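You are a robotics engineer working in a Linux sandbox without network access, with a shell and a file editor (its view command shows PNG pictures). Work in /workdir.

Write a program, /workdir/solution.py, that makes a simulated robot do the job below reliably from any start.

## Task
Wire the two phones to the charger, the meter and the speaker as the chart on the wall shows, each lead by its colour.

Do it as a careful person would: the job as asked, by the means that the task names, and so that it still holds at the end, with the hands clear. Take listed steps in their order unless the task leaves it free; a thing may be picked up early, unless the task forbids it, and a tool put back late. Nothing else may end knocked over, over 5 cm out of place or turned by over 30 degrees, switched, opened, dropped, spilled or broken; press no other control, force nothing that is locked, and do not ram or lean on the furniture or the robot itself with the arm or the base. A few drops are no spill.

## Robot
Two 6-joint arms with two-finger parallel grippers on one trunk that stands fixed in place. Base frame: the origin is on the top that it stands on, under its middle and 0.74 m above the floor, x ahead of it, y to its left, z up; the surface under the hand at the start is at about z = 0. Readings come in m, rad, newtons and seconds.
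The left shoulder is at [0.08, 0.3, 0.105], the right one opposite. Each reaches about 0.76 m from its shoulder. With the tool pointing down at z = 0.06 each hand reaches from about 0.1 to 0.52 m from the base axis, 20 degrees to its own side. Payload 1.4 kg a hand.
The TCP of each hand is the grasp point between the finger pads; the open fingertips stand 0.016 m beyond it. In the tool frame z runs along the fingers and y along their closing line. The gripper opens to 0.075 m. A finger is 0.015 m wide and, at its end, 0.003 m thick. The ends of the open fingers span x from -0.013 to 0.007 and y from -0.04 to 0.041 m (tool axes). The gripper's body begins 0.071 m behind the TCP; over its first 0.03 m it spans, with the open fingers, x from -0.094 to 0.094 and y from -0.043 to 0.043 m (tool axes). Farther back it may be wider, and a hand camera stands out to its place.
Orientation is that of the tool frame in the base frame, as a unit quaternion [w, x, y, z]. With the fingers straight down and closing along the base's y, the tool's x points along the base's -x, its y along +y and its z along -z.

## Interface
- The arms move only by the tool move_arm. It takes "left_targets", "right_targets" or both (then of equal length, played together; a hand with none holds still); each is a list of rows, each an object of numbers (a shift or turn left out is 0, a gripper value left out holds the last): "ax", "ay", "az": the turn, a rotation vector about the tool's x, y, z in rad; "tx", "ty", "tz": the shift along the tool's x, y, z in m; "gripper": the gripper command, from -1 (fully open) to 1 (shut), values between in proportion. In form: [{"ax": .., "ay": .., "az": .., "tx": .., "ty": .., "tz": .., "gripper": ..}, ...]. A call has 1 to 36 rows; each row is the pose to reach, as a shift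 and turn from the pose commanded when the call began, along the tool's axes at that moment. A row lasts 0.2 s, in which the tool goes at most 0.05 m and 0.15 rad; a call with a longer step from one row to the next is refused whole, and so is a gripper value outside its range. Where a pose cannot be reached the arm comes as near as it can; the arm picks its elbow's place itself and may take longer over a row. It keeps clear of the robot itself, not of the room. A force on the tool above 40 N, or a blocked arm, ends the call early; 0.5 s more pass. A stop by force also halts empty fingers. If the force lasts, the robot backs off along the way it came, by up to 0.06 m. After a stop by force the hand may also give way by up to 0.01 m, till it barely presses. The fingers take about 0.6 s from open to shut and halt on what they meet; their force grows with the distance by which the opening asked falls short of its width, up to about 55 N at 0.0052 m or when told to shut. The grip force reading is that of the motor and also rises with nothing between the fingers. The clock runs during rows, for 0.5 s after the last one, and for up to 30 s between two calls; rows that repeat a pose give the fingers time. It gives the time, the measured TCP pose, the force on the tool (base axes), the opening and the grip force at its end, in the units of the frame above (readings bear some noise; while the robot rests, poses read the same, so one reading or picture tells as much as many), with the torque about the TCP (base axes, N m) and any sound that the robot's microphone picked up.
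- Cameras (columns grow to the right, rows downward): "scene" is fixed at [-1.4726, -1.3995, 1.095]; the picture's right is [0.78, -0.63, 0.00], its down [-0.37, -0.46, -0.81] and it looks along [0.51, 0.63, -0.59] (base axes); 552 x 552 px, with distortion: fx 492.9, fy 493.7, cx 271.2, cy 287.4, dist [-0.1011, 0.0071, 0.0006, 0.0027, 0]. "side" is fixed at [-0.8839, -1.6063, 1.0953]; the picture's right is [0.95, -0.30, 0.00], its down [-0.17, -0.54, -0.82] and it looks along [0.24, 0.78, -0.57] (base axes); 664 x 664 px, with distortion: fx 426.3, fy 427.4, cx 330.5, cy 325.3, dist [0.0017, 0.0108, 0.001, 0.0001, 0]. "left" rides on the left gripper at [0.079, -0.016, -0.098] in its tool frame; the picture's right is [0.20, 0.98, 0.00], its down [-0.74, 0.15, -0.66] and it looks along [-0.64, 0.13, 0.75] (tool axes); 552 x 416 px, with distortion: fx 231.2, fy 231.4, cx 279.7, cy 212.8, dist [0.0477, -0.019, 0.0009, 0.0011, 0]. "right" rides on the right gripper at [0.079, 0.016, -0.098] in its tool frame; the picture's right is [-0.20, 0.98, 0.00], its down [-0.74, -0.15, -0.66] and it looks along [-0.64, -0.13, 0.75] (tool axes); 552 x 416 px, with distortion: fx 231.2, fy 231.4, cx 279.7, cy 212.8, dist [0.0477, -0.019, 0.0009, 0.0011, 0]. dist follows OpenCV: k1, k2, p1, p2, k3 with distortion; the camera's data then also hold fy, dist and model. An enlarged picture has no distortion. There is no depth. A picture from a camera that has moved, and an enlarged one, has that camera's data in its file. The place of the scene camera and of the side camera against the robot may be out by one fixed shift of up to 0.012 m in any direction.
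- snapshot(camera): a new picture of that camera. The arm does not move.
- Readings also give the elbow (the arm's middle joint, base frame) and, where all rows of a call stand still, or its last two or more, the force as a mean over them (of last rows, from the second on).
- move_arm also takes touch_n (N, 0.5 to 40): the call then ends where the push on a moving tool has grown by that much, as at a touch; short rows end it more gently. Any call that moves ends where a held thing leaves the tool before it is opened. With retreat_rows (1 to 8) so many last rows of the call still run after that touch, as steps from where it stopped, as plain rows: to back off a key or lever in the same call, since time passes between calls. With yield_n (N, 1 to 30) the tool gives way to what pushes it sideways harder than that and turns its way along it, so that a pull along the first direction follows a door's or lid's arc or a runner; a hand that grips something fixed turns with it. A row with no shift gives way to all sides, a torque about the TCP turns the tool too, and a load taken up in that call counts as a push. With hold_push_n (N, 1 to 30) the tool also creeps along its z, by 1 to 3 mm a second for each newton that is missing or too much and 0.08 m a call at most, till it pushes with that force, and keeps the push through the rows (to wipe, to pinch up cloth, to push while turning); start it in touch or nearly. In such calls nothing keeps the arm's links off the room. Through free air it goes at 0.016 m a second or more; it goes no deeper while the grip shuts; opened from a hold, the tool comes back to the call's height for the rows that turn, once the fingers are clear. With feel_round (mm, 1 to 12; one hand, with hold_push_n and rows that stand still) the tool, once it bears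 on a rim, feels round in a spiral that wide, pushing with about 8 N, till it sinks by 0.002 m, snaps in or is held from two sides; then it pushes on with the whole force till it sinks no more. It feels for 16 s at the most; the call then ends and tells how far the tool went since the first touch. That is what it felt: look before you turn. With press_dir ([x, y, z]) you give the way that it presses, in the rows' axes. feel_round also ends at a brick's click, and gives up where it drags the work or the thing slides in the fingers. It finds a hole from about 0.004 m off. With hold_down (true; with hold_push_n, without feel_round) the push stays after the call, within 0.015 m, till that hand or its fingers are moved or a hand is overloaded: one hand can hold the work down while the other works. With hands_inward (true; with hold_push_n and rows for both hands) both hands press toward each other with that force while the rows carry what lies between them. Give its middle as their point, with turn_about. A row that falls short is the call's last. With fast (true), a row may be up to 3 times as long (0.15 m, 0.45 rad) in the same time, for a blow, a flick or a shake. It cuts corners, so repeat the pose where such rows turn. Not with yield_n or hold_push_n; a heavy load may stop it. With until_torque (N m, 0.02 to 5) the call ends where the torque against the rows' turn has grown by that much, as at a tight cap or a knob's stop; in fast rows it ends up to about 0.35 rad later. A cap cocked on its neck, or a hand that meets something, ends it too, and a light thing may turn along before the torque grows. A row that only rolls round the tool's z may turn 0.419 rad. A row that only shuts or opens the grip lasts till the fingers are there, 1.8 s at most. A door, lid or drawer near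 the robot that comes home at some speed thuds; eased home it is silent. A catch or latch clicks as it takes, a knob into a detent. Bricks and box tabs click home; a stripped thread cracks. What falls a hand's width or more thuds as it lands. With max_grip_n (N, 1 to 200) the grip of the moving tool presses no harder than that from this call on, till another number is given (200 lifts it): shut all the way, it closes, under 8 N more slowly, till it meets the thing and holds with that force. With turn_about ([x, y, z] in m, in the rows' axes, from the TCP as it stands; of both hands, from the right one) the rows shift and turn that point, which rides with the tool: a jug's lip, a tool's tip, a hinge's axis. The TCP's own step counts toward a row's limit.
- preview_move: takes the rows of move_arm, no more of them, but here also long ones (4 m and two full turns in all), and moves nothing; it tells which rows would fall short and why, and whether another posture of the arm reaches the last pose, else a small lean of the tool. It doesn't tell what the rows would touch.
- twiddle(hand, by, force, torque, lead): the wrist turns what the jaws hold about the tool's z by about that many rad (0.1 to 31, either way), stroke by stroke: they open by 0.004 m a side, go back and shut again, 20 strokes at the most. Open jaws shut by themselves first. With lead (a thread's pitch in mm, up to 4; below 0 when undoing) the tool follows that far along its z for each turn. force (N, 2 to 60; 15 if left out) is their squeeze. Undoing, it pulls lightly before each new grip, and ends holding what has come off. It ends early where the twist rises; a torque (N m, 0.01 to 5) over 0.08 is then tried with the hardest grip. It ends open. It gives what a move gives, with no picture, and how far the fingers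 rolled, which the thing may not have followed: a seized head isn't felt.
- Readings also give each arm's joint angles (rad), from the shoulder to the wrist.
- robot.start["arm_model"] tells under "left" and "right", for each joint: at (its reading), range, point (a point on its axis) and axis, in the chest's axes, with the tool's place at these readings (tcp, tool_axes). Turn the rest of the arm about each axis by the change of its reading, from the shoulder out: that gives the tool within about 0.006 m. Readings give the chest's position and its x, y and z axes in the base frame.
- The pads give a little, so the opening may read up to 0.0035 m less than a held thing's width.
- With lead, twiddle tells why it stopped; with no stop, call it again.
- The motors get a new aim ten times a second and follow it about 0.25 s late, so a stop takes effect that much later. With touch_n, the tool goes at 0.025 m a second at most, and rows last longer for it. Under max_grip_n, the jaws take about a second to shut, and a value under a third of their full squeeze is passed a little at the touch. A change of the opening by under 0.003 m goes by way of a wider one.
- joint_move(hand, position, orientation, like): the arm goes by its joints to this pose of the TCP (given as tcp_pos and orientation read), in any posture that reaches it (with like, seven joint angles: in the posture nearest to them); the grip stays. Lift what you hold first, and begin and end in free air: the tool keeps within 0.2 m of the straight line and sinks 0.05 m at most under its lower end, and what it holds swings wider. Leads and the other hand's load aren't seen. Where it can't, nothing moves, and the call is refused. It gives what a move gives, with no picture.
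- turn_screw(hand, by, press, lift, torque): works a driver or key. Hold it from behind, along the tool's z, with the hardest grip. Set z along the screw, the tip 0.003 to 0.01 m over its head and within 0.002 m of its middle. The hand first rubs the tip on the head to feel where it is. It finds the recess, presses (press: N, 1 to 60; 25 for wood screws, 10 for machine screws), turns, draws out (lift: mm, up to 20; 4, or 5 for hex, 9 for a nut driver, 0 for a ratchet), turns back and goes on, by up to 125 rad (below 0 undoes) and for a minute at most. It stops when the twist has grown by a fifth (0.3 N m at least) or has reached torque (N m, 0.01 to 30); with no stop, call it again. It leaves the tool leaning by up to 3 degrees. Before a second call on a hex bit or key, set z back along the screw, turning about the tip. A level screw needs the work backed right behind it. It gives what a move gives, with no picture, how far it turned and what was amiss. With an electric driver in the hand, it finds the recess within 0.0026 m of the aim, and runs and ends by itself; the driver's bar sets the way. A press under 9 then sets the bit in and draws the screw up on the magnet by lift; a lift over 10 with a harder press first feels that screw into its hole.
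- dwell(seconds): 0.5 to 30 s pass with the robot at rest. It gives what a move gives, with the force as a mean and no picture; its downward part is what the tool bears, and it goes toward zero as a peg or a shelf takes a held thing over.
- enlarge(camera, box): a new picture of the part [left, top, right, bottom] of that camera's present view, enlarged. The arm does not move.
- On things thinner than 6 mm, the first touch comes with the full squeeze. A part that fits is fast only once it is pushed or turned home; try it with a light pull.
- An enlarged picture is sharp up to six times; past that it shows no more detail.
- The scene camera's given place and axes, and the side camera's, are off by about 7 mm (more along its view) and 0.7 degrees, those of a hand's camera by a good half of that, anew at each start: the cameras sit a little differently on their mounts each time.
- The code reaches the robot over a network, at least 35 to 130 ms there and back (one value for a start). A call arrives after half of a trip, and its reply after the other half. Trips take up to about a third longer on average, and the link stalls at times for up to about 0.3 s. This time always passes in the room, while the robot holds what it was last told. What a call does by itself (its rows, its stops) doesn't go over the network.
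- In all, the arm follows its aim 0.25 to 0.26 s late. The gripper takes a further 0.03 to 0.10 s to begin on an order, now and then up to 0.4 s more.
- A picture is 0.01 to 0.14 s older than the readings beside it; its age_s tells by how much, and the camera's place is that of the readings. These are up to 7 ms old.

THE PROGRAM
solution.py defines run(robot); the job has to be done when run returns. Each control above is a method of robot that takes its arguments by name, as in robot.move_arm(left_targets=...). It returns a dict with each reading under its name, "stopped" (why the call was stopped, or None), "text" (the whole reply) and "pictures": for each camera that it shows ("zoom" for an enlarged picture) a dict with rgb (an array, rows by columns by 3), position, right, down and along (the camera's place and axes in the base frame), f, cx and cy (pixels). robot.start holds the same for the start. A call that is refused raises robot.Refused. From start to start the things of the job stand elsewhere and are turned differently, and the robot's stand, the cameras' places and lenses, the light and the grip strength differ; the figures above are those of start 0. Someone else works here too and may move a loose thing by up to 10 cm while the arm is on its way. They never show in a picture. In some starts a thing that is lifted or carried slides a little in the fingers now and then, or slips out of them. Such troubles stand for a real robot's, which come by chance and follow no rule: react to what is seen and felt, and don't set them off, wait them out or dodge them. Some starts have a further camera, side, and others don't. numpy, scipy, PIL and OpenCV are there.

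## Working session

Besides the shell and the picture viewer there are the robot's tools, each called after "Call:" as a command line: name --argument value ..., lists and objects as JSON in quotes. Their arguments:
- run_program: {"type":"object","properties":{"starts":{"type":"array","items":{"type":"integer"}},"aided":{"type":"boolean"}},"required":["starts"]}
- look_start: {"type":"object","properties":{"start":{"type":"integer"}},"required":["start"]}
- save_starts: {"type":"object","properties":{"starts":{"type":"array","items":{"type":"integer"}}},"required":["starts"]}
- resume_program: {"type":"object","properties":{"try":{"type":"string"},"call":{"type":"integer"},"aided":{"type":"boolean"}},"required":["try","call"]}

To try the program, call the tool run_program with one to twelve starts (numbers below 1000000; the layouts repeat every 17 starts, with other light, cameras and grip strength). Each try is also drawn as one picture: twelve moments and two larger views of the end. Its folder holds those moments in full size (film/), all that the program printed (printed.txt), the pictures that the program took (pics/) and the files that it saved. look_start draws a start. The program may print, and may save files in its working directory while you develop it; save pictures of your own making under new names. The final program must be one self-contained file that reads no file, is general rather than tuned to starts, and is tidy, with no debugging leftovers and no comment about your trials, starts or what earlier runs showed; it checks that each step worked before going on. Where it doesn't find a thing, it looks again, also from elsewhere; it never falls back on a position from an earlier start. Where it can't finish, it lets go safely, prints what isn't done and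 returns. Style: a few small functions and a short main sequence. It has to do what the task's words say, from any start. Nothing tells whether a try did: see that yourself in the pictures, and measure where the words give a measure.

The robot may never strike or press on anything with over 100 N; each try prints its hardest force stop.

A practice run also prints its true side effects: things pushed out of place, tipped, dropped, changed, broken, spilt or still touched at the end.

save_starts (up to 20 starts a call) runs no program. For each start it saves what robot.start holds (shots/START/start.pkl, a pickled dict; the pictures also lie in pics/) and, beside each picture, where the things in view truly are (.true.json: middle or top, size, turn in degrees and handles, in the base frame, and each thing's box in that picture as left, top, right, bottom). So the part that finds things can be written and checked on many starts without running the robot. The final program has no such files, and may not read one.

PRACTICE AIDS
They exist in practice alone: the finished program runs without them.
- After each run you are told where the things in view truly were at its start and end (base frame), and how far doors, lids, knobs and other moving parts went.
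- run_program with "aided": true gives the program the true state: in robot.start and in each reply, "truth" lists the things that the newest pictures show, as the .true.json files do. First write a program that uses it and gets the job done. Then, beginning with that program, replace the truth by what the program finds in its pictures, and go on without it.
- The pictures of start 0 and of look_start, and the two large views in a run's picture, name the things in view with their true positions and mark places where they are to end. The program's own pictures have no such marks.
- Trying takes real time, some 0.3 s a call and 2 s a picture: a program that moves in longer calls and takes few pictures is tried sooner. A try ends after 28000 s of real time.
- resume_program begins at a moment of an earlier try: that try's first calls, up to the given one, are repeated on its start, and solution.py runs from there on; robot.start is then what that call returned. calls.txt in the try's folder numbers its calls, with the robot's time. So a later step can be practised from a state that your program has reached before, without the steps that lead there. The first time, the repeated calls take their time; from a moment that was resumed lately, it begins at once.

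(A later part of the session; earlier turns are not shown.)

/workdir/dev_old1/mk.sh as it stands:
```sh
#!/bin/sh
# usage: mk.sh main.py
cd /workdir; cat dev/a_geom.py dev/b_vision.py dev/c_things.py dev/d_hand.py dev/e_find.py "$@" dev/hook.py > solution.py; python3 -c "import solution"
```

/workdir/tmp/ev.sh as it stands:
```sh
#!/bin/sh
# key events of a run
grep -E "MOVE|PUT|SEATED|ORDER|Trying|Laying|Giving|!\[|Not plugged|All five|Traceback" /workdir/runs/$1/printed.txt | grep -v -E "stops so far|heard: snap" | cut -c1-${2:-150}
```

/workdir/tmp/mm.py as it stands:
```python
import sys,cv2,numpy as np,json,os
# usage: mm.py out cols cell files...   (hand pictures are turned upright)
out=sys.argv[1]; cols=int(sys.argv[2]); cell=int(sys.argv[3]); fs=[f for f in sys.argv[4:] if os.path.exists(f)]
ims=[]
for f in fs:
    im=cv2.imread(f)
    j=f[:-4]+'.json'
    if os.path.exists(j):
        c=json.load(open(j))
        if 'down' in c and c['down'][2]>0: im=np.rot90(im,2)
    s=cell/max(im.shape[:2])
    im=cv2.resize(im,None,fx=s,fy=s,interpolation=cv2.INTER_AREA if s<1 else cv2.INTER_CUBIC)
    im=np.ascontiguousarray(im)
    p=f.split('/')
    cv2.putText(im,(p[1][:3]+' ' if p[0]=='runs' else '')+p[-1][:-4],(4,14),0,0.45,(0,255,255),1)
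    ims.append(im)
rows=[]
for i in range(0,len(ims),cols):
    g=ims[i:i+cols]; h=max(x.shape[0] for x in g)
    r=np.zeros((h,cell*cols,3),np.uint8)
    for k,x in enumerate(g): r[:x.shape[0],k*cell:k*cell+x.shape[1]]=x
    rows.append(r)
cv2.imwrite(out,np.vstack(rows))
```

Call:
run_program --starts '[41,46,40,44]'

```text
start 41: the program ran to its end; ended at 1100 s after 687 calls; force stops 0; side effects: none; picture: runs/022_start41/film.png
truly, at the start (base frame, m): black lead middle [0.193, 0.275, 0.003]; black plug middle [0.301, 0.287, 0.005], turned -99.0 degrees; black plug middle [0.293, 0.233, 0.006], turned -98.0 degrees; orange lead middle [0.299, 0.226, 0.002]; orange plug middle [0.404, 0.235, 0.005], turned -100.0 degrees; orange plug middle [0.394, 0.182, 0.004], turned -100.0 degrees; red lead middle [0.283, 0.055, 0.003]; red plug middle [0.365, 0.121, 0.006], turned -68.0 degrees; red plug middle [0.39, 0.072, 0.006], turned -67.0 degrees; purple lead middle [0.26, 0.03, 0.003]; purple plug middle [0.362, 0.013, 0.005], turned -112.0 degrees; purple plug middle [0.342, -0.037, 0.004], turned -111.0 degrees; blue lead middle [0.285, -0.111, 0.002]; blue plug middle [0.387, -0.089, 0.004], turned -93.0 degrees; blue plug middle [0.385, -0.143, 0.005], turned -93.0 degrees; test speaker middle [0.499, 0.325, 0.066], turned -90.0 degrees
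truly, at the end (base frame, m): black lead middle [0.353, 0.272, 0.019]; black plug middle [0.454, 0.305, 0.046], turned -90.0 degrees; black plug middle [0.454, 0.247, 0.038], turned -90.0 degrees; orange lead middle [0.353, 0.032, 0.025]; orange plug middle [0.451, 0.068, 0.046], turned -90.0 degrees; orange plug middle [0.45, 0.004, 0.046], turned -90.0 degrees; red lead middle [0.361, 0.248, 0.025]; red plug middle [0.451, 0.345, 0.046], turned -90.0 degrees; red plug middle [0.451, 0.152, 0.046], turned -90.0 degrees; purple lead middle [0.288, -0.068, 0.007]; purple plug middle [0.342, -0.122, 0.009], turned 96.0 degrees; purple plug middle [0.37, -0.049, 0.008], turned 166.0 degrees; blue lead middle [0.353, 0.166, 0.022]; blue plug middle [0.45, 0.22, 0.038], turned -90.0 degrees; blue plug middle [0.451, 0.11, 0.046], turned -90.0 degrees; orange swivel cap middle [0.26, -0.326, 0.007], turned -90.0 degrees
                                                                                                                                                                                                                                                                                                                                                                                                                                                                                                                                                                                                                                                                                                                                                                                                                                                                                                                                                                                                                                                                                                                                                                                                                                                                                                                                                                                                                                                                                                                           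                                                                                                                                                                                                                                                                                                                                                                                                                                                                                                                                                                                                                                                                                                                                                                                                                                                                                                                                                                                                                                                                       .

start 46: the program ran to its end; ended at 1001 s after 642 calls; force stops 0; side effects: none; picture: runs/022_start46/film.png
truly, at the start (base frame, m): black lead middle [0.227, 0.231, 0.002]; black plug middle [0.316, 0.272, 0.005], turned -66.0 degrees; black plug middle [0.341, 0.226, 0.005], turned -62.0 degrees; orange lead middle [0.186, 0.21, 0.006]; orange plug middle [0.269, 0.245, 0.007], turned 123.0 degrees; orange plug middle [0.256, 0.138, 0.011], turned 37.0 degrees; red lead middle [0.24, 0.166, 0.004]; red plug middle [0.339, 0.163, 0.006], turned -108.0 degrees; red plug middle [0.338, 0.117, 0.006], turned -109.0 degrees; purple lead middle [0.157, 0.004, 0.003]; purple plug middle [0.254, 0.057, 0.005], turned -74.0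 degrees; purple plug middle [0.257, 0.004, 0.004], turned -75.0 degrees; blue lead middle [0.106, -0.069, 0.003]; blue plug middle [0.205, -0.069, 0.004], turned -104.0 degrees; blue plug middle [0.203, -0.118, 0.005], turned -104.0 degrees; test speaker middle [0.449, 0.275, 0.066], turned -90.0 degrees
truly, at the end (base frame, m): black lead middle [0.308, 0.254, 0.02]; black plug middle [0.403, 0.255, 0.046], turned -90.0 degrees; black plug middle [0.404, 0.197, 0.037], turned -90.0 degrees; orange lead middle [0.282, 0.017, 0.017]; orange plug middle [0.401, 0.018, 0.046], turned 90.0 degrees; orange plug middle [0.28, -0.05, 0.007], turned -90.0 degrees; red lead middle [0.311, 0.198, 0.024]; red plug middle [0.402, 0.295, 0.046], turned -90.0 degrees; red plug middle [0.4, 0.102, 0.046], turned -90.0 degrees; purple lead middle [0.302, -0.127, 0.019]; purple plug middle [0.401, -0.087, 0.045], turned -88.0 degrees; purple plug middle [0.4, -0.163, 0.038], turned -90.0 degrees; blue lead middle [0.32, 0.128, 0.025]; blue plug middle [0.4, 0.17, 0.038], turned 90.0 degrees; blue plug middle [0.402, 0.06, 0.046], turned 90.0 degrees; green swivel cap middle [0.258, -0.376, 0.007], turned -90.0 degrees
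                                                                                                                                                                                                                                                                                                                                                                                                                                                                                                                                                                                                                                                                                                                                                                                                                                                                                                                                                                                                                                                                                                                                                                                                                                                                                                                                                                                                                                                                                                                                                                                                                                                                                                                                                                                                                                                                                                                                                                                                                                                                                                                                                                                                                                                                                                                                                                                                                                                                                                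                                                                                                  .

start 40: the program ran to its end; ended at 756 s after 513 calls; force stops 0; side effects: none; picture: runs/022_start40/film.png
truly, at the start (base frame, m): black lead middle [0.234, 0.336, 0.002]; black plug middle [0.34, 0.361, 0.005], turned -91.0 degrees; black plug middle [0.339, 0.307, 0.005], turned -91.0 degrees; orange lead middle [0.197, 0.113, 0.002]; orange plug middle [0.274, 0.186, 0.005], turned -61.0 degrees; orange plug middle [0.298, 0.138, 0.004], turned -61.0 degrees; red lead middle [0.199, 0.014, 0.002]; red plug middle [0.275, 0.088, 0.006], turned -61.0 degrees; red plug middle [0.302, 0.041, 0.006], turned -61.0 degrees; purple lead middle [0.228, -0.091, 0.002]; purple plug middle [0.32, -0.04, 0.005], turned -75.0 degrees; purple plug middle [0.332, -0.092, 0.004], turned -75.0 degrees; blue lead middle [0.244, -0.206, 0.002]; blue plug middle [0.322, -0.136, 0.004], turned -63.0 degrees; blue plug middle [0.347, -0.184, 0.005], turned -63.0 degrees; test speaker middle [0.449, 0.275, 0.066], turned -90.0 degrees
truly, at the end (base frame, m): black lead middle [0.302, 0.229, 0.021]; black plug middle [0.404, 0.255, 0.046], turned -90.0 degrees; black plug middle [0.404, 0.196, 0.037], turned -90.0 degrees; orange lead middle [0.303, -0.017, 0.023]; orange plug middle [0.402, 0.018, 0.046], turned -90.0 degrees; orange plug middle [0.4, -0.046, 0.046], turned -90.0 degrees; red lead middle [0.331, 0.214, 0.035]; red plug middle [0.402, 0.295, 0.046], turned -90.0 degrees; red plug middle [0.401, 0.103, 0.046], turned -92.0 degrees; purple lead middle [0.302, -0.123, 0.021]; purple plug middle [0.401, -0.086, 0.046], turned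 -90.0 degrees; purple plug middle [0.4, -0.164, 0.038], turned -90.0 degrees; blue lead middle [0.303, 0.113, 0.021]; blue plug middle [0.4, 0.169, 0.038], turned -90.0 degrees; blue plug middle [0.402, 0.06, 0.046], turned -90.0 degrees; green swivel cap middle [0.258, -0.376, 0.007], turned -90.0 degrees
                                                                                                                                                                                                                                                                                                                                                                                                                                                                                                                                                                                                                                                                                                                                                                                                                                                                                                                                                                                                                                                                                                                                                                                                                                                                                                                                                                                                                                                                                                                                                                                                                                                                                                                                                                                                                                                                                                                                                                                                                                                                                                                                                                           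                                                                                                                                                                                                                                                                                                                                                                                                                       .

start 44: the program ran to its end; ended at 694 s after 464 calls; force stops 0; side effects: none; picture: runs/022_start44/film.png
truly, at the start (base frame, m): black lead middle [0.259, 0.362, 0.002]; black plug middle [0.361, 0.4, 0.005], turned -84.0 degrees; black plug middle [0.367, 0.347, 0.005], turned -84.0 degrees; orange lead middle [0.255, 0.258, 0.002]; orange plug middle [0.36, 0.266, 0.005], turned -101.0 degrees; orange plug middle [0.349, 0.213, 0.004], turned -101.0 degrees; red lead middle [0.199, 0.143, 0.002]; red plug middle [0.305, 0.15, 0.006], turned -101.0 degrees; red plug middle [0.295, 0.097, 0.006], turned -101.0 degrees; purple lead middle [0.265, -0.02, 0.002]; purple plug middle [0.357, 0.032, 0.005], turned -75.0 degrees; blue lead middle [0.188, -0.046, 0.003]; blue plug middle [0.259, -0.125, 0.005], turned -123.0 degrees; test speaker middle [0.449, 0.325, 0.066], turned -90.0 degrees; guide disc middle [0.41, -0.285, 0.009], turned -90.0 degrees; white phone middle [0.481, 0.228, 0.038], turned -90.0 degrees
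truly, at the end (base frame, m): black lead middle [0.303, 0.267, 0.02]; black plug middle [0.404, 0.305, 0.046], turned -90.0 degrees; black plug middle [0.404, 0.247, 0.038], turned -90.0 degrees; orange lead middle [0.312, 0.028, 0.025]; orange plug middle [0.402, 0.068, 0.046], turned 90.0 degrees; orange plug middle [0.4, 0.004, 0.046], turned 90.0 degrees; red lead middle [0.311, 0.25, 0.026]; red plug middle [0.401, 0.345, 0.046], turned -89.0 degrees; red plug middle [0.402, 0.152, 0.046], turned -90.0 degrees; purple lead middle [0.302, -0.076, 0.021]; purple plug middle [0.401, -0.036, 0.046], turned -89.0 degrees; purple plug middle [0.4, -0.113, 0.037], turned -90.0 degrees; blue lead middle [0.303, 0.162, 0.021]; blue plug middle [0.4, 0.22, 0.038], turned -90.0 degrees; lock knob middle [0.315, -0.33, 0.009], turned -90.0 degrees; orange bit middle [0.264, -0.585, 0.031], turned -90.0 degrees
                                                                                                                                                                                                                                                                                                                                                                                                                                                                                                                                                                                                                                                                                                                                                                                                                                                                                                                                                                                                                                                                                                                                                                                                                                                                                                                                                                                                                                                                                                                                      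                                                                                                                                                                                                                                                                                                                                                                                                                                                                                                                                                                                                                                                                                                                                                                                                                                                                                                                                                                                                                                                            .
```

```bash
cd /workdir; sed -i 's/Trying|Giving/Trying|Laying|Giving/' tmp/ev.sh; for r in 41 46 40 44; do echo == $r; sh tmp/ev.sh 022_start$r 140 | grep -v SEATED; done
```

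```text
== 41
[38] ORDER black {'black': ['orange'], 'blue': ['black', 'orange', 'red'], 'orange': ['purple', 'red'], 'purple': ['blue'], 'red': ['black',
[43] MOVE orange meter IN (13, 8) [-57.9 30.7 5.9 | 0.2 1.9 -9.7] False left 22 0 cost 0.87 [-120.  390.] 62.1
[54] PUT [-120.  310.    4.] 0 0.0
[65] ORDER black {'black': [], 'blue': ['red'], 'orange': ['purple', 'red'], 'purple': ['blue'], 'red': []}
[72] MOVE black speaker AUX (10, 10) [-145.6 154.8 7.5 | -0.5 -0.4 63.8] True left 40 0 cost 0.03 [-120.   70.] 118.2
[109] MOVE black white phone jack (10, 10) [-112.8 63.6 4.3 | -1.6 0.8 -41.7] True left 40 0 cost 0.03 None 174.7
[146] ORDER red {'blue': ['red'], 'orange': ['purple', 'red'], 'purple': ['blue'], 'red': []}
[151] MOVE red speaker 5 V (11, 11) [-87.4 -23.4 4.8 | 0.0 -0.3 21.5] True left 40 0 cost 0.16 [-110.   50.] 229.3
[184] MOVE red charger 5 V (11, 11) [-113.6 17.9 7.2 | 13.0 -1.0 -54.3] True left 40 0 cost 0.03 None 276.3
Trying again: a red plug is no longer where it was
[191] MOVE red charger 5 V (4, 4) [-153.6 74.0 2.0 | 0.0 0.0 -50.0] False left 22 0 cost 1.95 None 286.7
[197] PUT [-110.  130.    4.] -40 0.079
[204] MOVE red charger 5 V (11, 11) [-95.7 116.4 5.8 | 1.1 3.9 -35.3] True left 40 0 cost 0.03 None 305.9
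[239] ORDER orange {'blue': ['purple'], 'orange': [], 'purple': ['blue']}
[244] MOVE orange meter IN (13, 8) [-101.6 310.6 4.1 | 0.1 -0.0 11.1] True left 40 0 cost 0.12 [-120.  -70.] 356.9
[277] MOVE orange charger 2 (16, 9) [-114.3 -59.8 4.0 | -3.3 2.3 42.0] True left 40 0 cost -0.00 None 409.8
[314] ORDER blue {'blue': ['purple'], 'purple': ['blue']}
[318] MOVE purple meter OUT (16, 9) [-98.5 53.8 5.9 | -0.8 1.5 33.0] False left 22 0 cost 1.89 [-120.  310.] 453.9
Trying again: something lies against a purple plug
[328] MOVE purple meter OUT (4, 4) [-153.7 24.5 2.0 | 0.0 0.0 30.0] False left 22 0 cost 1.84 [-120.  310.] 475.0
[338] PUT [-120.  390.    4.] 40 0.0
[349] ORDER blue {'blue': [], 'purple': ['blue']}
[353] MOVE blue white phone USB (13, 8) [-63.0 -239.4 3.9 | -1.6 0.8 -2.8] True left 40 0 cost 0.06 [-120.  -10.] 517.2
[391] MOVE blue charger 1 (16, 9) [-120.5 -25.6 3.0 | 2.8 1.0 -46.4] True left 40 0 cost -0.00 None 583.8
[428] ORDER purple {'purple': []}
[433] MOVE purple meter OUT (9, 16) [-184.0 419.8 7.9 | 13.5 19.9 111.3] False left 22 0 cost 1.35 [-120. -270.] 638.6
Trying again: a purple plug is no longer where it was
[441] MOVE purple pink phone USB (13, 8) [-93.8 305.2 5.3 | -1.3 0.8 -29.8] False left 22 0 cost 1.74 [-120. -200.] 655.7
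[452] PUT [-120. -260.    4.] 0 0.02
[461] MOVE purple meter OUT (9, 16) [-97.3 -204.2 6.4 | 0.3 -0.8 41.8] False right 22 0 cost 1.32 [ -80. -270.] 709.9
[472] PUT [-160. -200.    4.] 0 0.05
[484] MOVE purple pink phone USB (8, 13) [-76.1 -271.4 5.6 | 1.5 1.5 63.7] False right 22 0 cost 1.07 [ -90. -200.] 752.8
[495] PUT [-130. -290.    4.] 0 0.015
[503] MOVE purple meter OUT (16, 9) [-111.0 -196.2 1.9 | -3.1 -2.3 113.3] True right 40 0 cost 0.53 [-110. -270.] 791.6
Trying again: a purple plug is no longer where it was
[511] MOVE purple meter OUT (9, 16) [-91.4 -199.1 6.3 | 0.0 -0.4 79.4] False right 22 0 cost 1.41 [-140. -250.] 808.7
[522] PUT [-140. -190.    4.] 0 0.052
[534] MOVE purple pink phone USB (8, 13) [-121.3 -255.7 6.3 | -13.0 -3.1 166.4] False right 22 3 cost 1.79 [ -80. -200.] 855.9
[545] PUT [-160. -260.    4.] -40 0.056
[571] ORDER purple {'purple': []}
[578] MOVE purple pink phone USB (8, 13) [-148.7 -262.9 7.0 | -13.1 -0.7 -21.1] False right 22 0 cost 1.39 [-120. -200.] 932.2
[589] PUT [-110. -290.    4.] 0 0.017
[597] MOVE purple pink phone USB (8, 13) [-104.3 -318.2 6.8 | -12.1 7.3 -56.4] False right 22 0 cost 1.19 [ -80. -210.] 969.5
Trying again: a purple plug is no longer where it was
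[605] MOVE purple meter OUT (4, 4) [-120.3 -174.2 2.0 | 0.0 0.0 100.0] False right 22 0 cost 2.03 [-130. -250.] 980.2
[615] PUT [-190. -190.    4.] 40 0.099
[626] MOVE purple meter OUT (9, 16) [-102.6 -217.8 10.3 | -8.6 -11.7 34.0] False right 22 0 cost 1.20 [-120. -280.] 1019.4
Trying again: a purple plug is no longer where it was
[636] MOVE purple pink phone USB (8, 13) [-175.6 -197.3 8.0 | 4.1 -5.3 27.7] False right 22 0 cost 1.44 [ -80. -200.] 1029.7
[647] PUT [-120. -280.    4.] 0 0.004
[655] MOVE purple meter OUT (9, 16) [-108.9 -270.2 6.7 | 9.4 -0.5 6.5] False right 22 0 cost 1.09 [-110. -260.] 1065.7
Trying again: a purple plug is no longer where it was
[667] MOVE purple pink phone USB (8, 13) [-91.0 -184.7 6.7 | -20.8 -21.5 75.9] False right 22 0 cost 1.76 [ -80. -180.] 1075.8
Trying again: a purple plug is no longer where it was
Not plugged in: meter OUT, pink phone USB
== 46
[38] ORDER purple {'black': ['orange'], 'blue': ['orange', 'purple', 'red'], 'orange': ['purple'], 'purple': [], 'red': ['black', 'orange']}
[43] MOVE purple meter OUT (16, 9) [-148.3 -38.6 3.4 | 0.3 0.7 15.6] True right 40 0 cost 0.02 [-120. -270.] 59.6
[81] MOVE purple pink phone USB (13, 8) [-113.4 -287.7 3.6 | 3.0 4.2 -40.8] True right 40 0 cost 0.03 None 127.6
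[118] ORDER orange {'black': ['orange'], 'blue': ['orange', 'red'], 'orange': [], 'red': ['black', 'blue', 'orange']}
[122] MOVE orange charger 2 (16, 9) [-135.7 151.6 7.4 | 12.5 1.5 32.4] True left 40 0 cost 0.11 [-110. -140.] 178.8
Trying again: something lies against a orange plug
[133] MOVE orange charger 2 (9, 16) [-149.0 26.3 9.8 | 10.0 -2.7 -56.1] False left 22 0 cost 1.10 [-110. -140.] 192.3
Trying again: a orange plug is no longer where it was
[141] MOVE orange meter IN (4, 4) [-163.7 132.5 2.0 | 0.0 0.0 30.0] False left 22 0 cost 2.12 [-120.  -70.] 204.1
  ![146] stopped in row 2 (left hand): the held thing left the tool; the commanded pose is now the measured one
Trying again: stopped in row 2 (left hand): the held thing left the tool; the commanded pose is now the measured one
[152] MOVE orange meter IN (4, 4) [-173.5 67.7 2.0 | 0.0 0.0 -60.0] False left 5 0 cost 2.57 [-120.  -70.] 218.7
[162] PUT [-120. -140.    4.] -40 0.017
[170] MOVE orange charger 2 (16, 9) [-103.2 -98.9 3.3 | -0.9 0.5 18.0] True left 40 0 cost 0.13 [ -80. -140.] 256.1
Trying again: something lies against a orange plug
[178] MOVE orange meter IN (8, 13) [-102.6 -150.1 5.8 | 9.2 -4.5 -48.7] False right 22 0 cost 1.09 [-120.  -60.] 170.0
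[190] PUT [ -80. -140.    4.] 0 0.054
[198] MOVE orange charger 2 (16, 9) [-118.9 -49.0 3.0 | -1.7 0.0 66.3] True right 40 0 cost 0.09 [-110. -140.] 316.8
[241] ORDER black {'black': [], 'blue': ['red'], 'red': ['black', 'blue']}
[245] MOVE black speaker AUX (10, 10) [-89.0 177.4 5.6 | -0.0 -0.8 24.1] True left 40 0 cost 0.13 [-120.  -20.] 391.0
[286] MOVE black white phone jack (10, 10) [-109.6 -16.9 4.1 | -0.7 4.7 -35.9] True left 40 0 cost 0.03 None 451.2
[327] ORDER red {'blue': ['red'], 'red': ['blue']}
[333] MOVE blue white phone USB (13, 8) [-118.9 50.5 4.5 | -11.3 -1.3 23.7] False left 22 0 cost 1.25 [-110.  310.] 514.1
Trying again: something lies against a blue plug
[342] MOVE blue white phone USB (4, 4) [-178.2 23.3 2.0 | 0.0 0.0 10.0] False left 22 0 cost 1.86 [-110.  310.] 524.2
[352] PUT [-120.  390.    4.] 0 0.0
[363] ORDER red {'blue': ['red'], 'red': []}
[368] MOVE red speaker 5 V (11, 11) [-60.1 58.3 5.0 | 0.2 0.4 -20.7] True left 40 0 cost 0.17 [-90.  90.] 579.5
[409] MOVE red charger 5 V (11, 11) [-94.9 87.0 4.7 | -0.0 0.8 -39.3] True left 40 0 cost 0.03 None 639.7
[444] ORDER blue {'blue': []}
[449] MOVE blue white phone USB (13, 8) [-118.2 398.3 4.8 | 1.1 -0.5 23.0] True left 40 0 cost 0.32 [-120.  -10.] 691.0
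[486] MOVE blue charger 1 (16, 9) [-129.2 -10.3 3.0 | 0.3 -3.3 -107.9] True left 40 0 cost -0.00 None 753.0
[539] ORDER orange {'orange': []}
[543] MOVE orange meter IN (8, 13) [-122.9 -180.8 7.1 | 4.4 -16.1 -107.2] False left 22 0 cost 1.01 None 823.8
Trying again: a orange plug is no longer where it was
[552] MOVE orange meter IN (4, 4) [-104.5 -116.3 2.0 | -0.0 -0.0 -120.0] False left 5 0 cost 2.31 None 845.4
[559] PUT [ -90. -140.    4.] -80 0.047
[566] MOVE orange meter IN (8, 13) [-87.8 -157.4 4.9 | 1.4 -1.6 -80.6] False left 22 0 cost 1.01 None 875.8
[573] PUT [-140. -140.    4.] -40 0.038
[580] MOVE orange meter IN (8, 13) [-122.8 -145.3 5.7 | 16.2 -10.6 -64.5] False left 22 0 cost 1.01 None 902.3
Trying again: a orange plug is no longer where it was
[587] MOVE orange meter IN (4, 4) [-145.3 -78.8 2.0 | -0.0 -0.0 -100.0] False left 22 0 cost 2.01 None 912.8
[593] PUT [ -90. -140.    4.] -40 0.043
[600] MOVE orange meter IN (4, 4) [-133.0 -91.0 2.0 | 0.0 0.0 -90.0] False left 22 0 cost 2.01 None 934.0
[606] PUT [ -80. -140.    4.] -40 0.052
[613] MOVE orange meter IN (8, 13) [-83.8 -167.6 5.9 | 9.7 -4.4 -46.0] False right 22 0 cost 0.99 None 855.1
[621] PUT [-150. -140.    4.] 40 0.05
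Not plugged in: meter IN
== 40
[38] ORDER black {'black': ['orange'], 'blue': ['orange', 'red'], 'orange': ['purple'], 'purple': ['blue'], 'red': ['orange']}
[43] MOVE orange meter IN (13, 8) [-104.1 45.2 4.2 | -2.0 0.7 28.1] False left 22 0 cost 0.91 [-120.  390.] 63.2
[54] PUT [-110.  310.    4.] 0 0.014
[65] ORDER black {'black': [], 'blue': ['red'], 'orange': ['purple'], 'purple': ['blue'], 'red': ['black']}
[70] MOVE black speaker AUX (10, 10) [-58.5 262.4 2.8 | 14.2 -2.5 -0.7] True left 40 0 cost 0.06 [-90.  70.] 121.7
[111] MOVE black white phone jack (10, 10) [-89.3 70.8 4.2 | -2.8 1.1 -29.9] True left 40 0 cost 0.03 None 183.4
[146] ORDER red {'blue': ['red'], 'orange': ['purple'], 'purple': ['blue'], 'red': []}
[150] MOVE red charger 5 V (11, 11) [-102.5 -52.7 6.2 | 0.5 0.8 28.9] True right 40 0 cost 0.25 [-120.   60.] 232.7
[186] MOVE red speaker 5 V (11, 11) [-107.3 70.8 4.7 | 0.5 0.8 42.4] True left 40 0 cost 0.03 None 294.1
[223] ORDER blue {'blue': [], 'orange': ['purple'], 'purple': ['blue']}
[227] MOVE blue white phone USB (13, 8) [-79.1 -230.2 3.9 | -1.2 0.6 26.3] False right 22 0 cost 1.57 [-120.  -80.] 348.4
[238] PUT [-120.  -10.    4.] 0 0.012
[247] MOVE blue charger 1 (16, 9) [-115.5 -59.4 3.6 | -0.1 0.2 -18.3] True left 40 0 cost 0.48 [-140.   20.] 395.3
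[282] MOVE blue white phone USB (13, 8) [-156.7 66.3 3.0 | -3.0 1.7 65.9] False left 22 0 cost 0.95 None 448.3
[289] PUT [-130.   10.    4.] 0 0.068
[296] MOVE blue white phone USB (13, 8) [-99.5 33.6 4.3 | -0.9 0.6 34.6] True left 40 0 cost 0.03 None 471.3
[335] ORDER purple {'orange': ['purple'], 'purple': []}
[339] MOVE purple meter OUT (16, 9) [-82.1 -136.6 5.1 | 0.6 1.4 14.9] True right 40 0 cost 0.66 [-120. -270.] 523.6
[376] MOVE purple pink phone USB (13, 8) [-102.7 -280.4 3.4 | 1.8 1.4 -40.3] True right 40 0 cost 0.03 None 579.8
[409] ORDER orange {'orange': []}
[413] MOVE orange meter IN (13, 8) [-92.9 312.5 4.6 | 0.2 0.5 16.3] True left 40 0 cost 0.39 [-120.  -80.] 626.1
[463] MOVE orange charger 2 (16, 9) [-100.4 -49.9 4.6 | -1.2 0.5 39.4] True left 40 0 cost -0.00 None 699.1
All five leads are plugged in.
== 44
[38] ORDER black {'black': ['orange'], 'blue': ['orange', 'red'], 'orange': ['purple'], 'purple': ['blue'], 'red': ['orange']}
[43] MOVE orange meter IN (13, 8) [-51.6 60.7 3.3 | 0.2 0.8 -10.4] False left 22 0 cost 0.88 [-120.  390.] 64.4
[54] PUT [-120.  310.    4.] 0 0.0
[65] ORDER black {'black': [], 'blue': ['red'], 'orange': ['purple'], 'purple': ['blue'], 'red': []}
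[70] MOVE black white phone jack (10, 10) [-37.7 199.2 5.8 | 3.3 -0.3 6.2] True left 40 0 cost 0.07 [-80. 180.] 121.9
[107] MOVE black speaker AUX (10, 10) [-83.2 186.2 5.4 | -1.2 -1.7 26.9] True left 40 0 cost 0.03 None 177.6
[144] ORDER red {'blue': ['red'], 'orange': ['purple'], 'purple': ['blue'], 'red': []}
[149] MOVE red speaker 5 V (11, 11) [-96.5 -2.1 4.8 | 0.0 0.0 -11.3] True left 40 0 cost 0.25 [-80.  50.] 233.3
[186] MOVE red charger 5 V (11, 11) [-86.5 48.0 4.9 | 0.4 0.2 -33.9] True left 40 0 cost 0.03 None 288.8
[219] ORDER blue {'blue': [], 'orange': ['purple'], 'purple': ['blue']}
[223] MOVE blue charger 1 (16, 9) [-144.2 -281.1 3.1 | 0.2 0.4 -33.0] True right 40 0 cost 0.19 [-130.    0.] 336.1
[259] MOVE blue white phone USB (13, 8) [-121.8 36.3 3.4 | -3.3 0.8 50.3] True left 40 0 cost 0.03 None 401.4
[298] ORDER purple {'orange': ['purple'], 'purple': []}
[302] MOVE purple pink phone USB (13, 8) [-30.6 -166.0 4.2 | -0.6 -0.0 15.0] True right 40 0 cost 0.06 [-120. -180.] 457.8
[337] MOVE purple meter OUT (16, 9) [-118.6 -179.5 3.5 | -2.3 0.4 49.1] True right 40 0 cost -0.00 None 512.9
[376] ORDER orange {'orange': []}
[380] MOVE orange meter IN (13, 8) [-100.0 321.2 4.4 | 0.3 0.8 6.5] True left 40 0 cost 0.49 [-120.  -80.] 569.2
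[415] MOVE orange charger 2 (16, 9) [-123.8 -58.5 3.0 | -3.4 -3.5 101.5] True right 40 0 cost 0.00 None 560.8
All five leads are plugged in.
```

```bash
cd /workdir/runs && ls 022_start41/*over* | sed -n '16,48p' | tr '\n' ' '; python3 ../tmp/mm.py /workdir/tmp/m.jpg 4 350 022_start41/d317_over.jpg 022_start41/d320_examine.jpg 022_start41/d334_shut.jpg 022_start41/d344_over.jpg 022_start41/d431_over.jpg 022_start41/d459_over.jpg 022_start41/d479_over.jpg 022_start41/d501_over.jpg 022_start41/d529_over.jpg 022_start41/d595_over.jpg 022_start44/d060_over.jpg 022_start44/d379_over.jpg 022_start44/d414_over.jpg 022_start46/d121_over.jpg 022_start46/d168_over.jpg 022_start46/d542_over.jpg; ls 022_start44/d0[56]* 022_start44/d37* 022_start46/d1[126]*
```

```text
022_start41/d190_over.jpg 022_start41/d203_over.jpg 022_start41/d234_over.jpg 022_start41/d236_over.jpg 022_start41/d239_over.jpg 022_start41/d242_over.jpg 022_start41/d276_over.jpg 022_start41/d309_over.jpg 022_start41/d311_over.jpg 022_start41/d314_over.jpg 022_start41/d316_over.jpg 022_start41/d325_over.jpg 022_start41/d328_over.jpg 022_start41/d344_over.jpg 022_start41/d346_over.jpg 022_start41/d349_over.jpg 022_start41/d351_over.jpg 022_start41/d390_over.jpg 022_start41/d423_over.jpg 022_start41/d425_over.jpg 022_start41/d428_over.jpg 022_start41/d431_over.jpg 022_start41/d439_over.jpg 022_start41/d459_over.jpg 022_start41/d478_over.jpg 022_start41/d483_over.jpg 022_start41/d501_over.jpg 022_start41/d509_over.jpg 022_start41/d528_over.jpg 022_start41/d532_over.jpg 022_start41/d551_over.jpg 022_start41/d555_over.jpg 022_start41/d560_over.jpg 022_start44/d060_over.jpg
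022_start44/d062_over.jpg
022_start44/d065_over.jpg
022_start44/d068_over.jpg
022_start44/d069_examine.jpg
022_start44/d371_over.jpg
022_start44/d374_over.jpg
022_start44/d376_over.jpg
022_start44/d378_over.jpg
022_start44/d379_examine.jpg
022_start46/d113_over.jpg
022_start46/d116_over.jpg
022_start46/d118_over.jpg
022_start46/d120_over.jpg
022_start46/d121_examine.jpg
022_start46/d122_examine.jpg
022_start46/d124_examine.jpg
022_start46/d128_over.jpg
022_start46/d129_examine.jpg
022_start46/d168_over.jpg
022_start46/d169_examine.jpg
```

View /workdir/tmp/m.jpg

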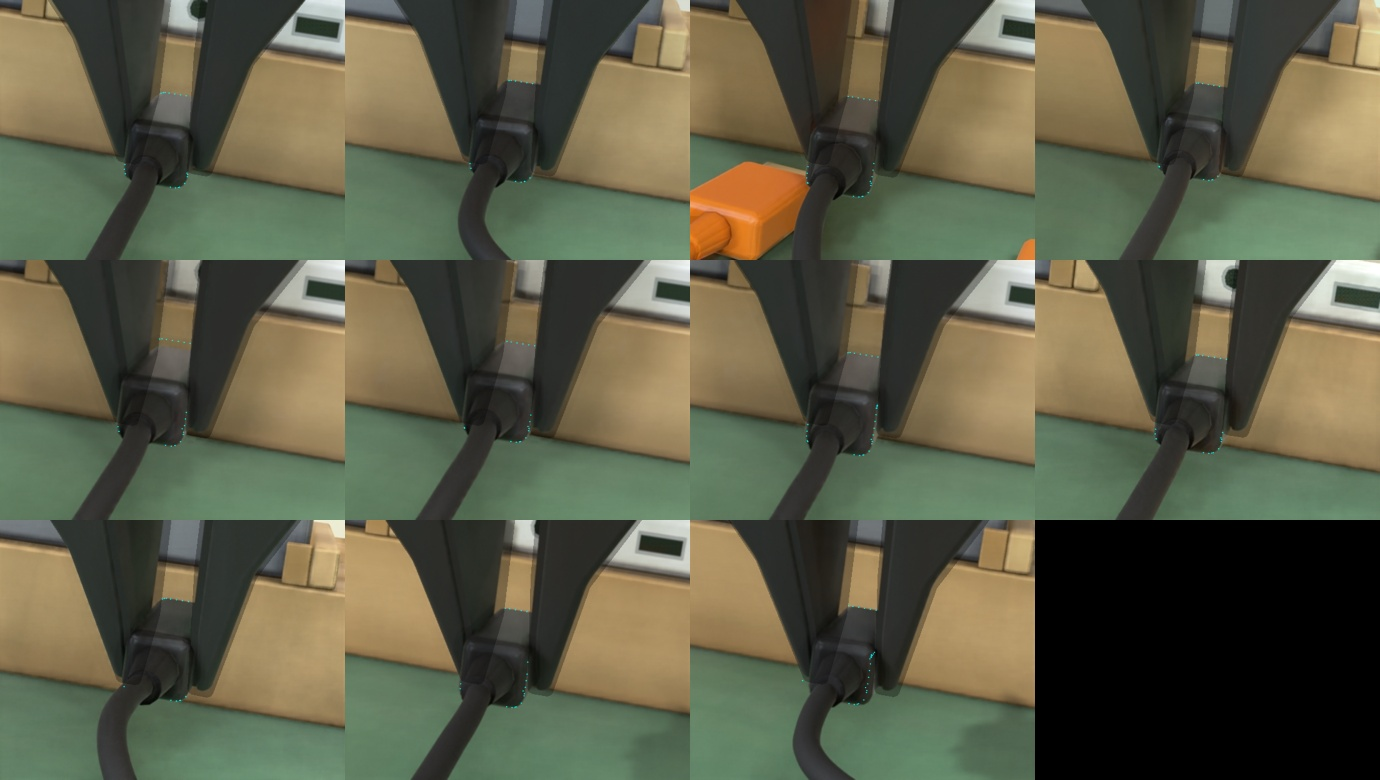

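```bash
cd /workdir; wc -l dev/*.py; cat dev/mk.sh
```

```text
    81 dev/a_geom.py
   214 dev/b_vision.py
    36 dev/base.py
   101 dev/c_things.py
   235 dev/d_hand.py
    17 dev/e1.py
    16 dev/e2.py
    19 dev/e3.py
    22 dev/e4.py
    13 dev/e5.py
   140 dev/e_find.py
   332 dev/f_handle.py
   194 dev/g_job.py
    90 dev/geo0.py
    55 dev/hook.py
    11 dev/t1.py
    45 dev/t2.py
    45 dev/t3.py
    22 dev/t4.py
    25 dev/t5.py
   121 dev/vis0.py
    22 dev/x1.py
    65 dev/x2.py
    78 dev/x3.py
   102 dev/x4.py
    16 dev/x5.py
     9 dev/x6.py
    33 dev/x7.py
    41 dev/x8.py
    37 dev/x9.py
  2237 total
#!/bin/sh
# usage: mk.sh [extra.py ...]   builds the development solution.py (with hook)
cd /workdir; (cat dev/a_geom.py dev/b_vision.py dev/c_things.py dev/d_hand.py dev/e_find.py dev/f_handle.py dev/g_job.py; echo "REPLAY=()"; cat /dev/null "$@" dev/hook.py) > solution.py; python3 -c "import solution"
```

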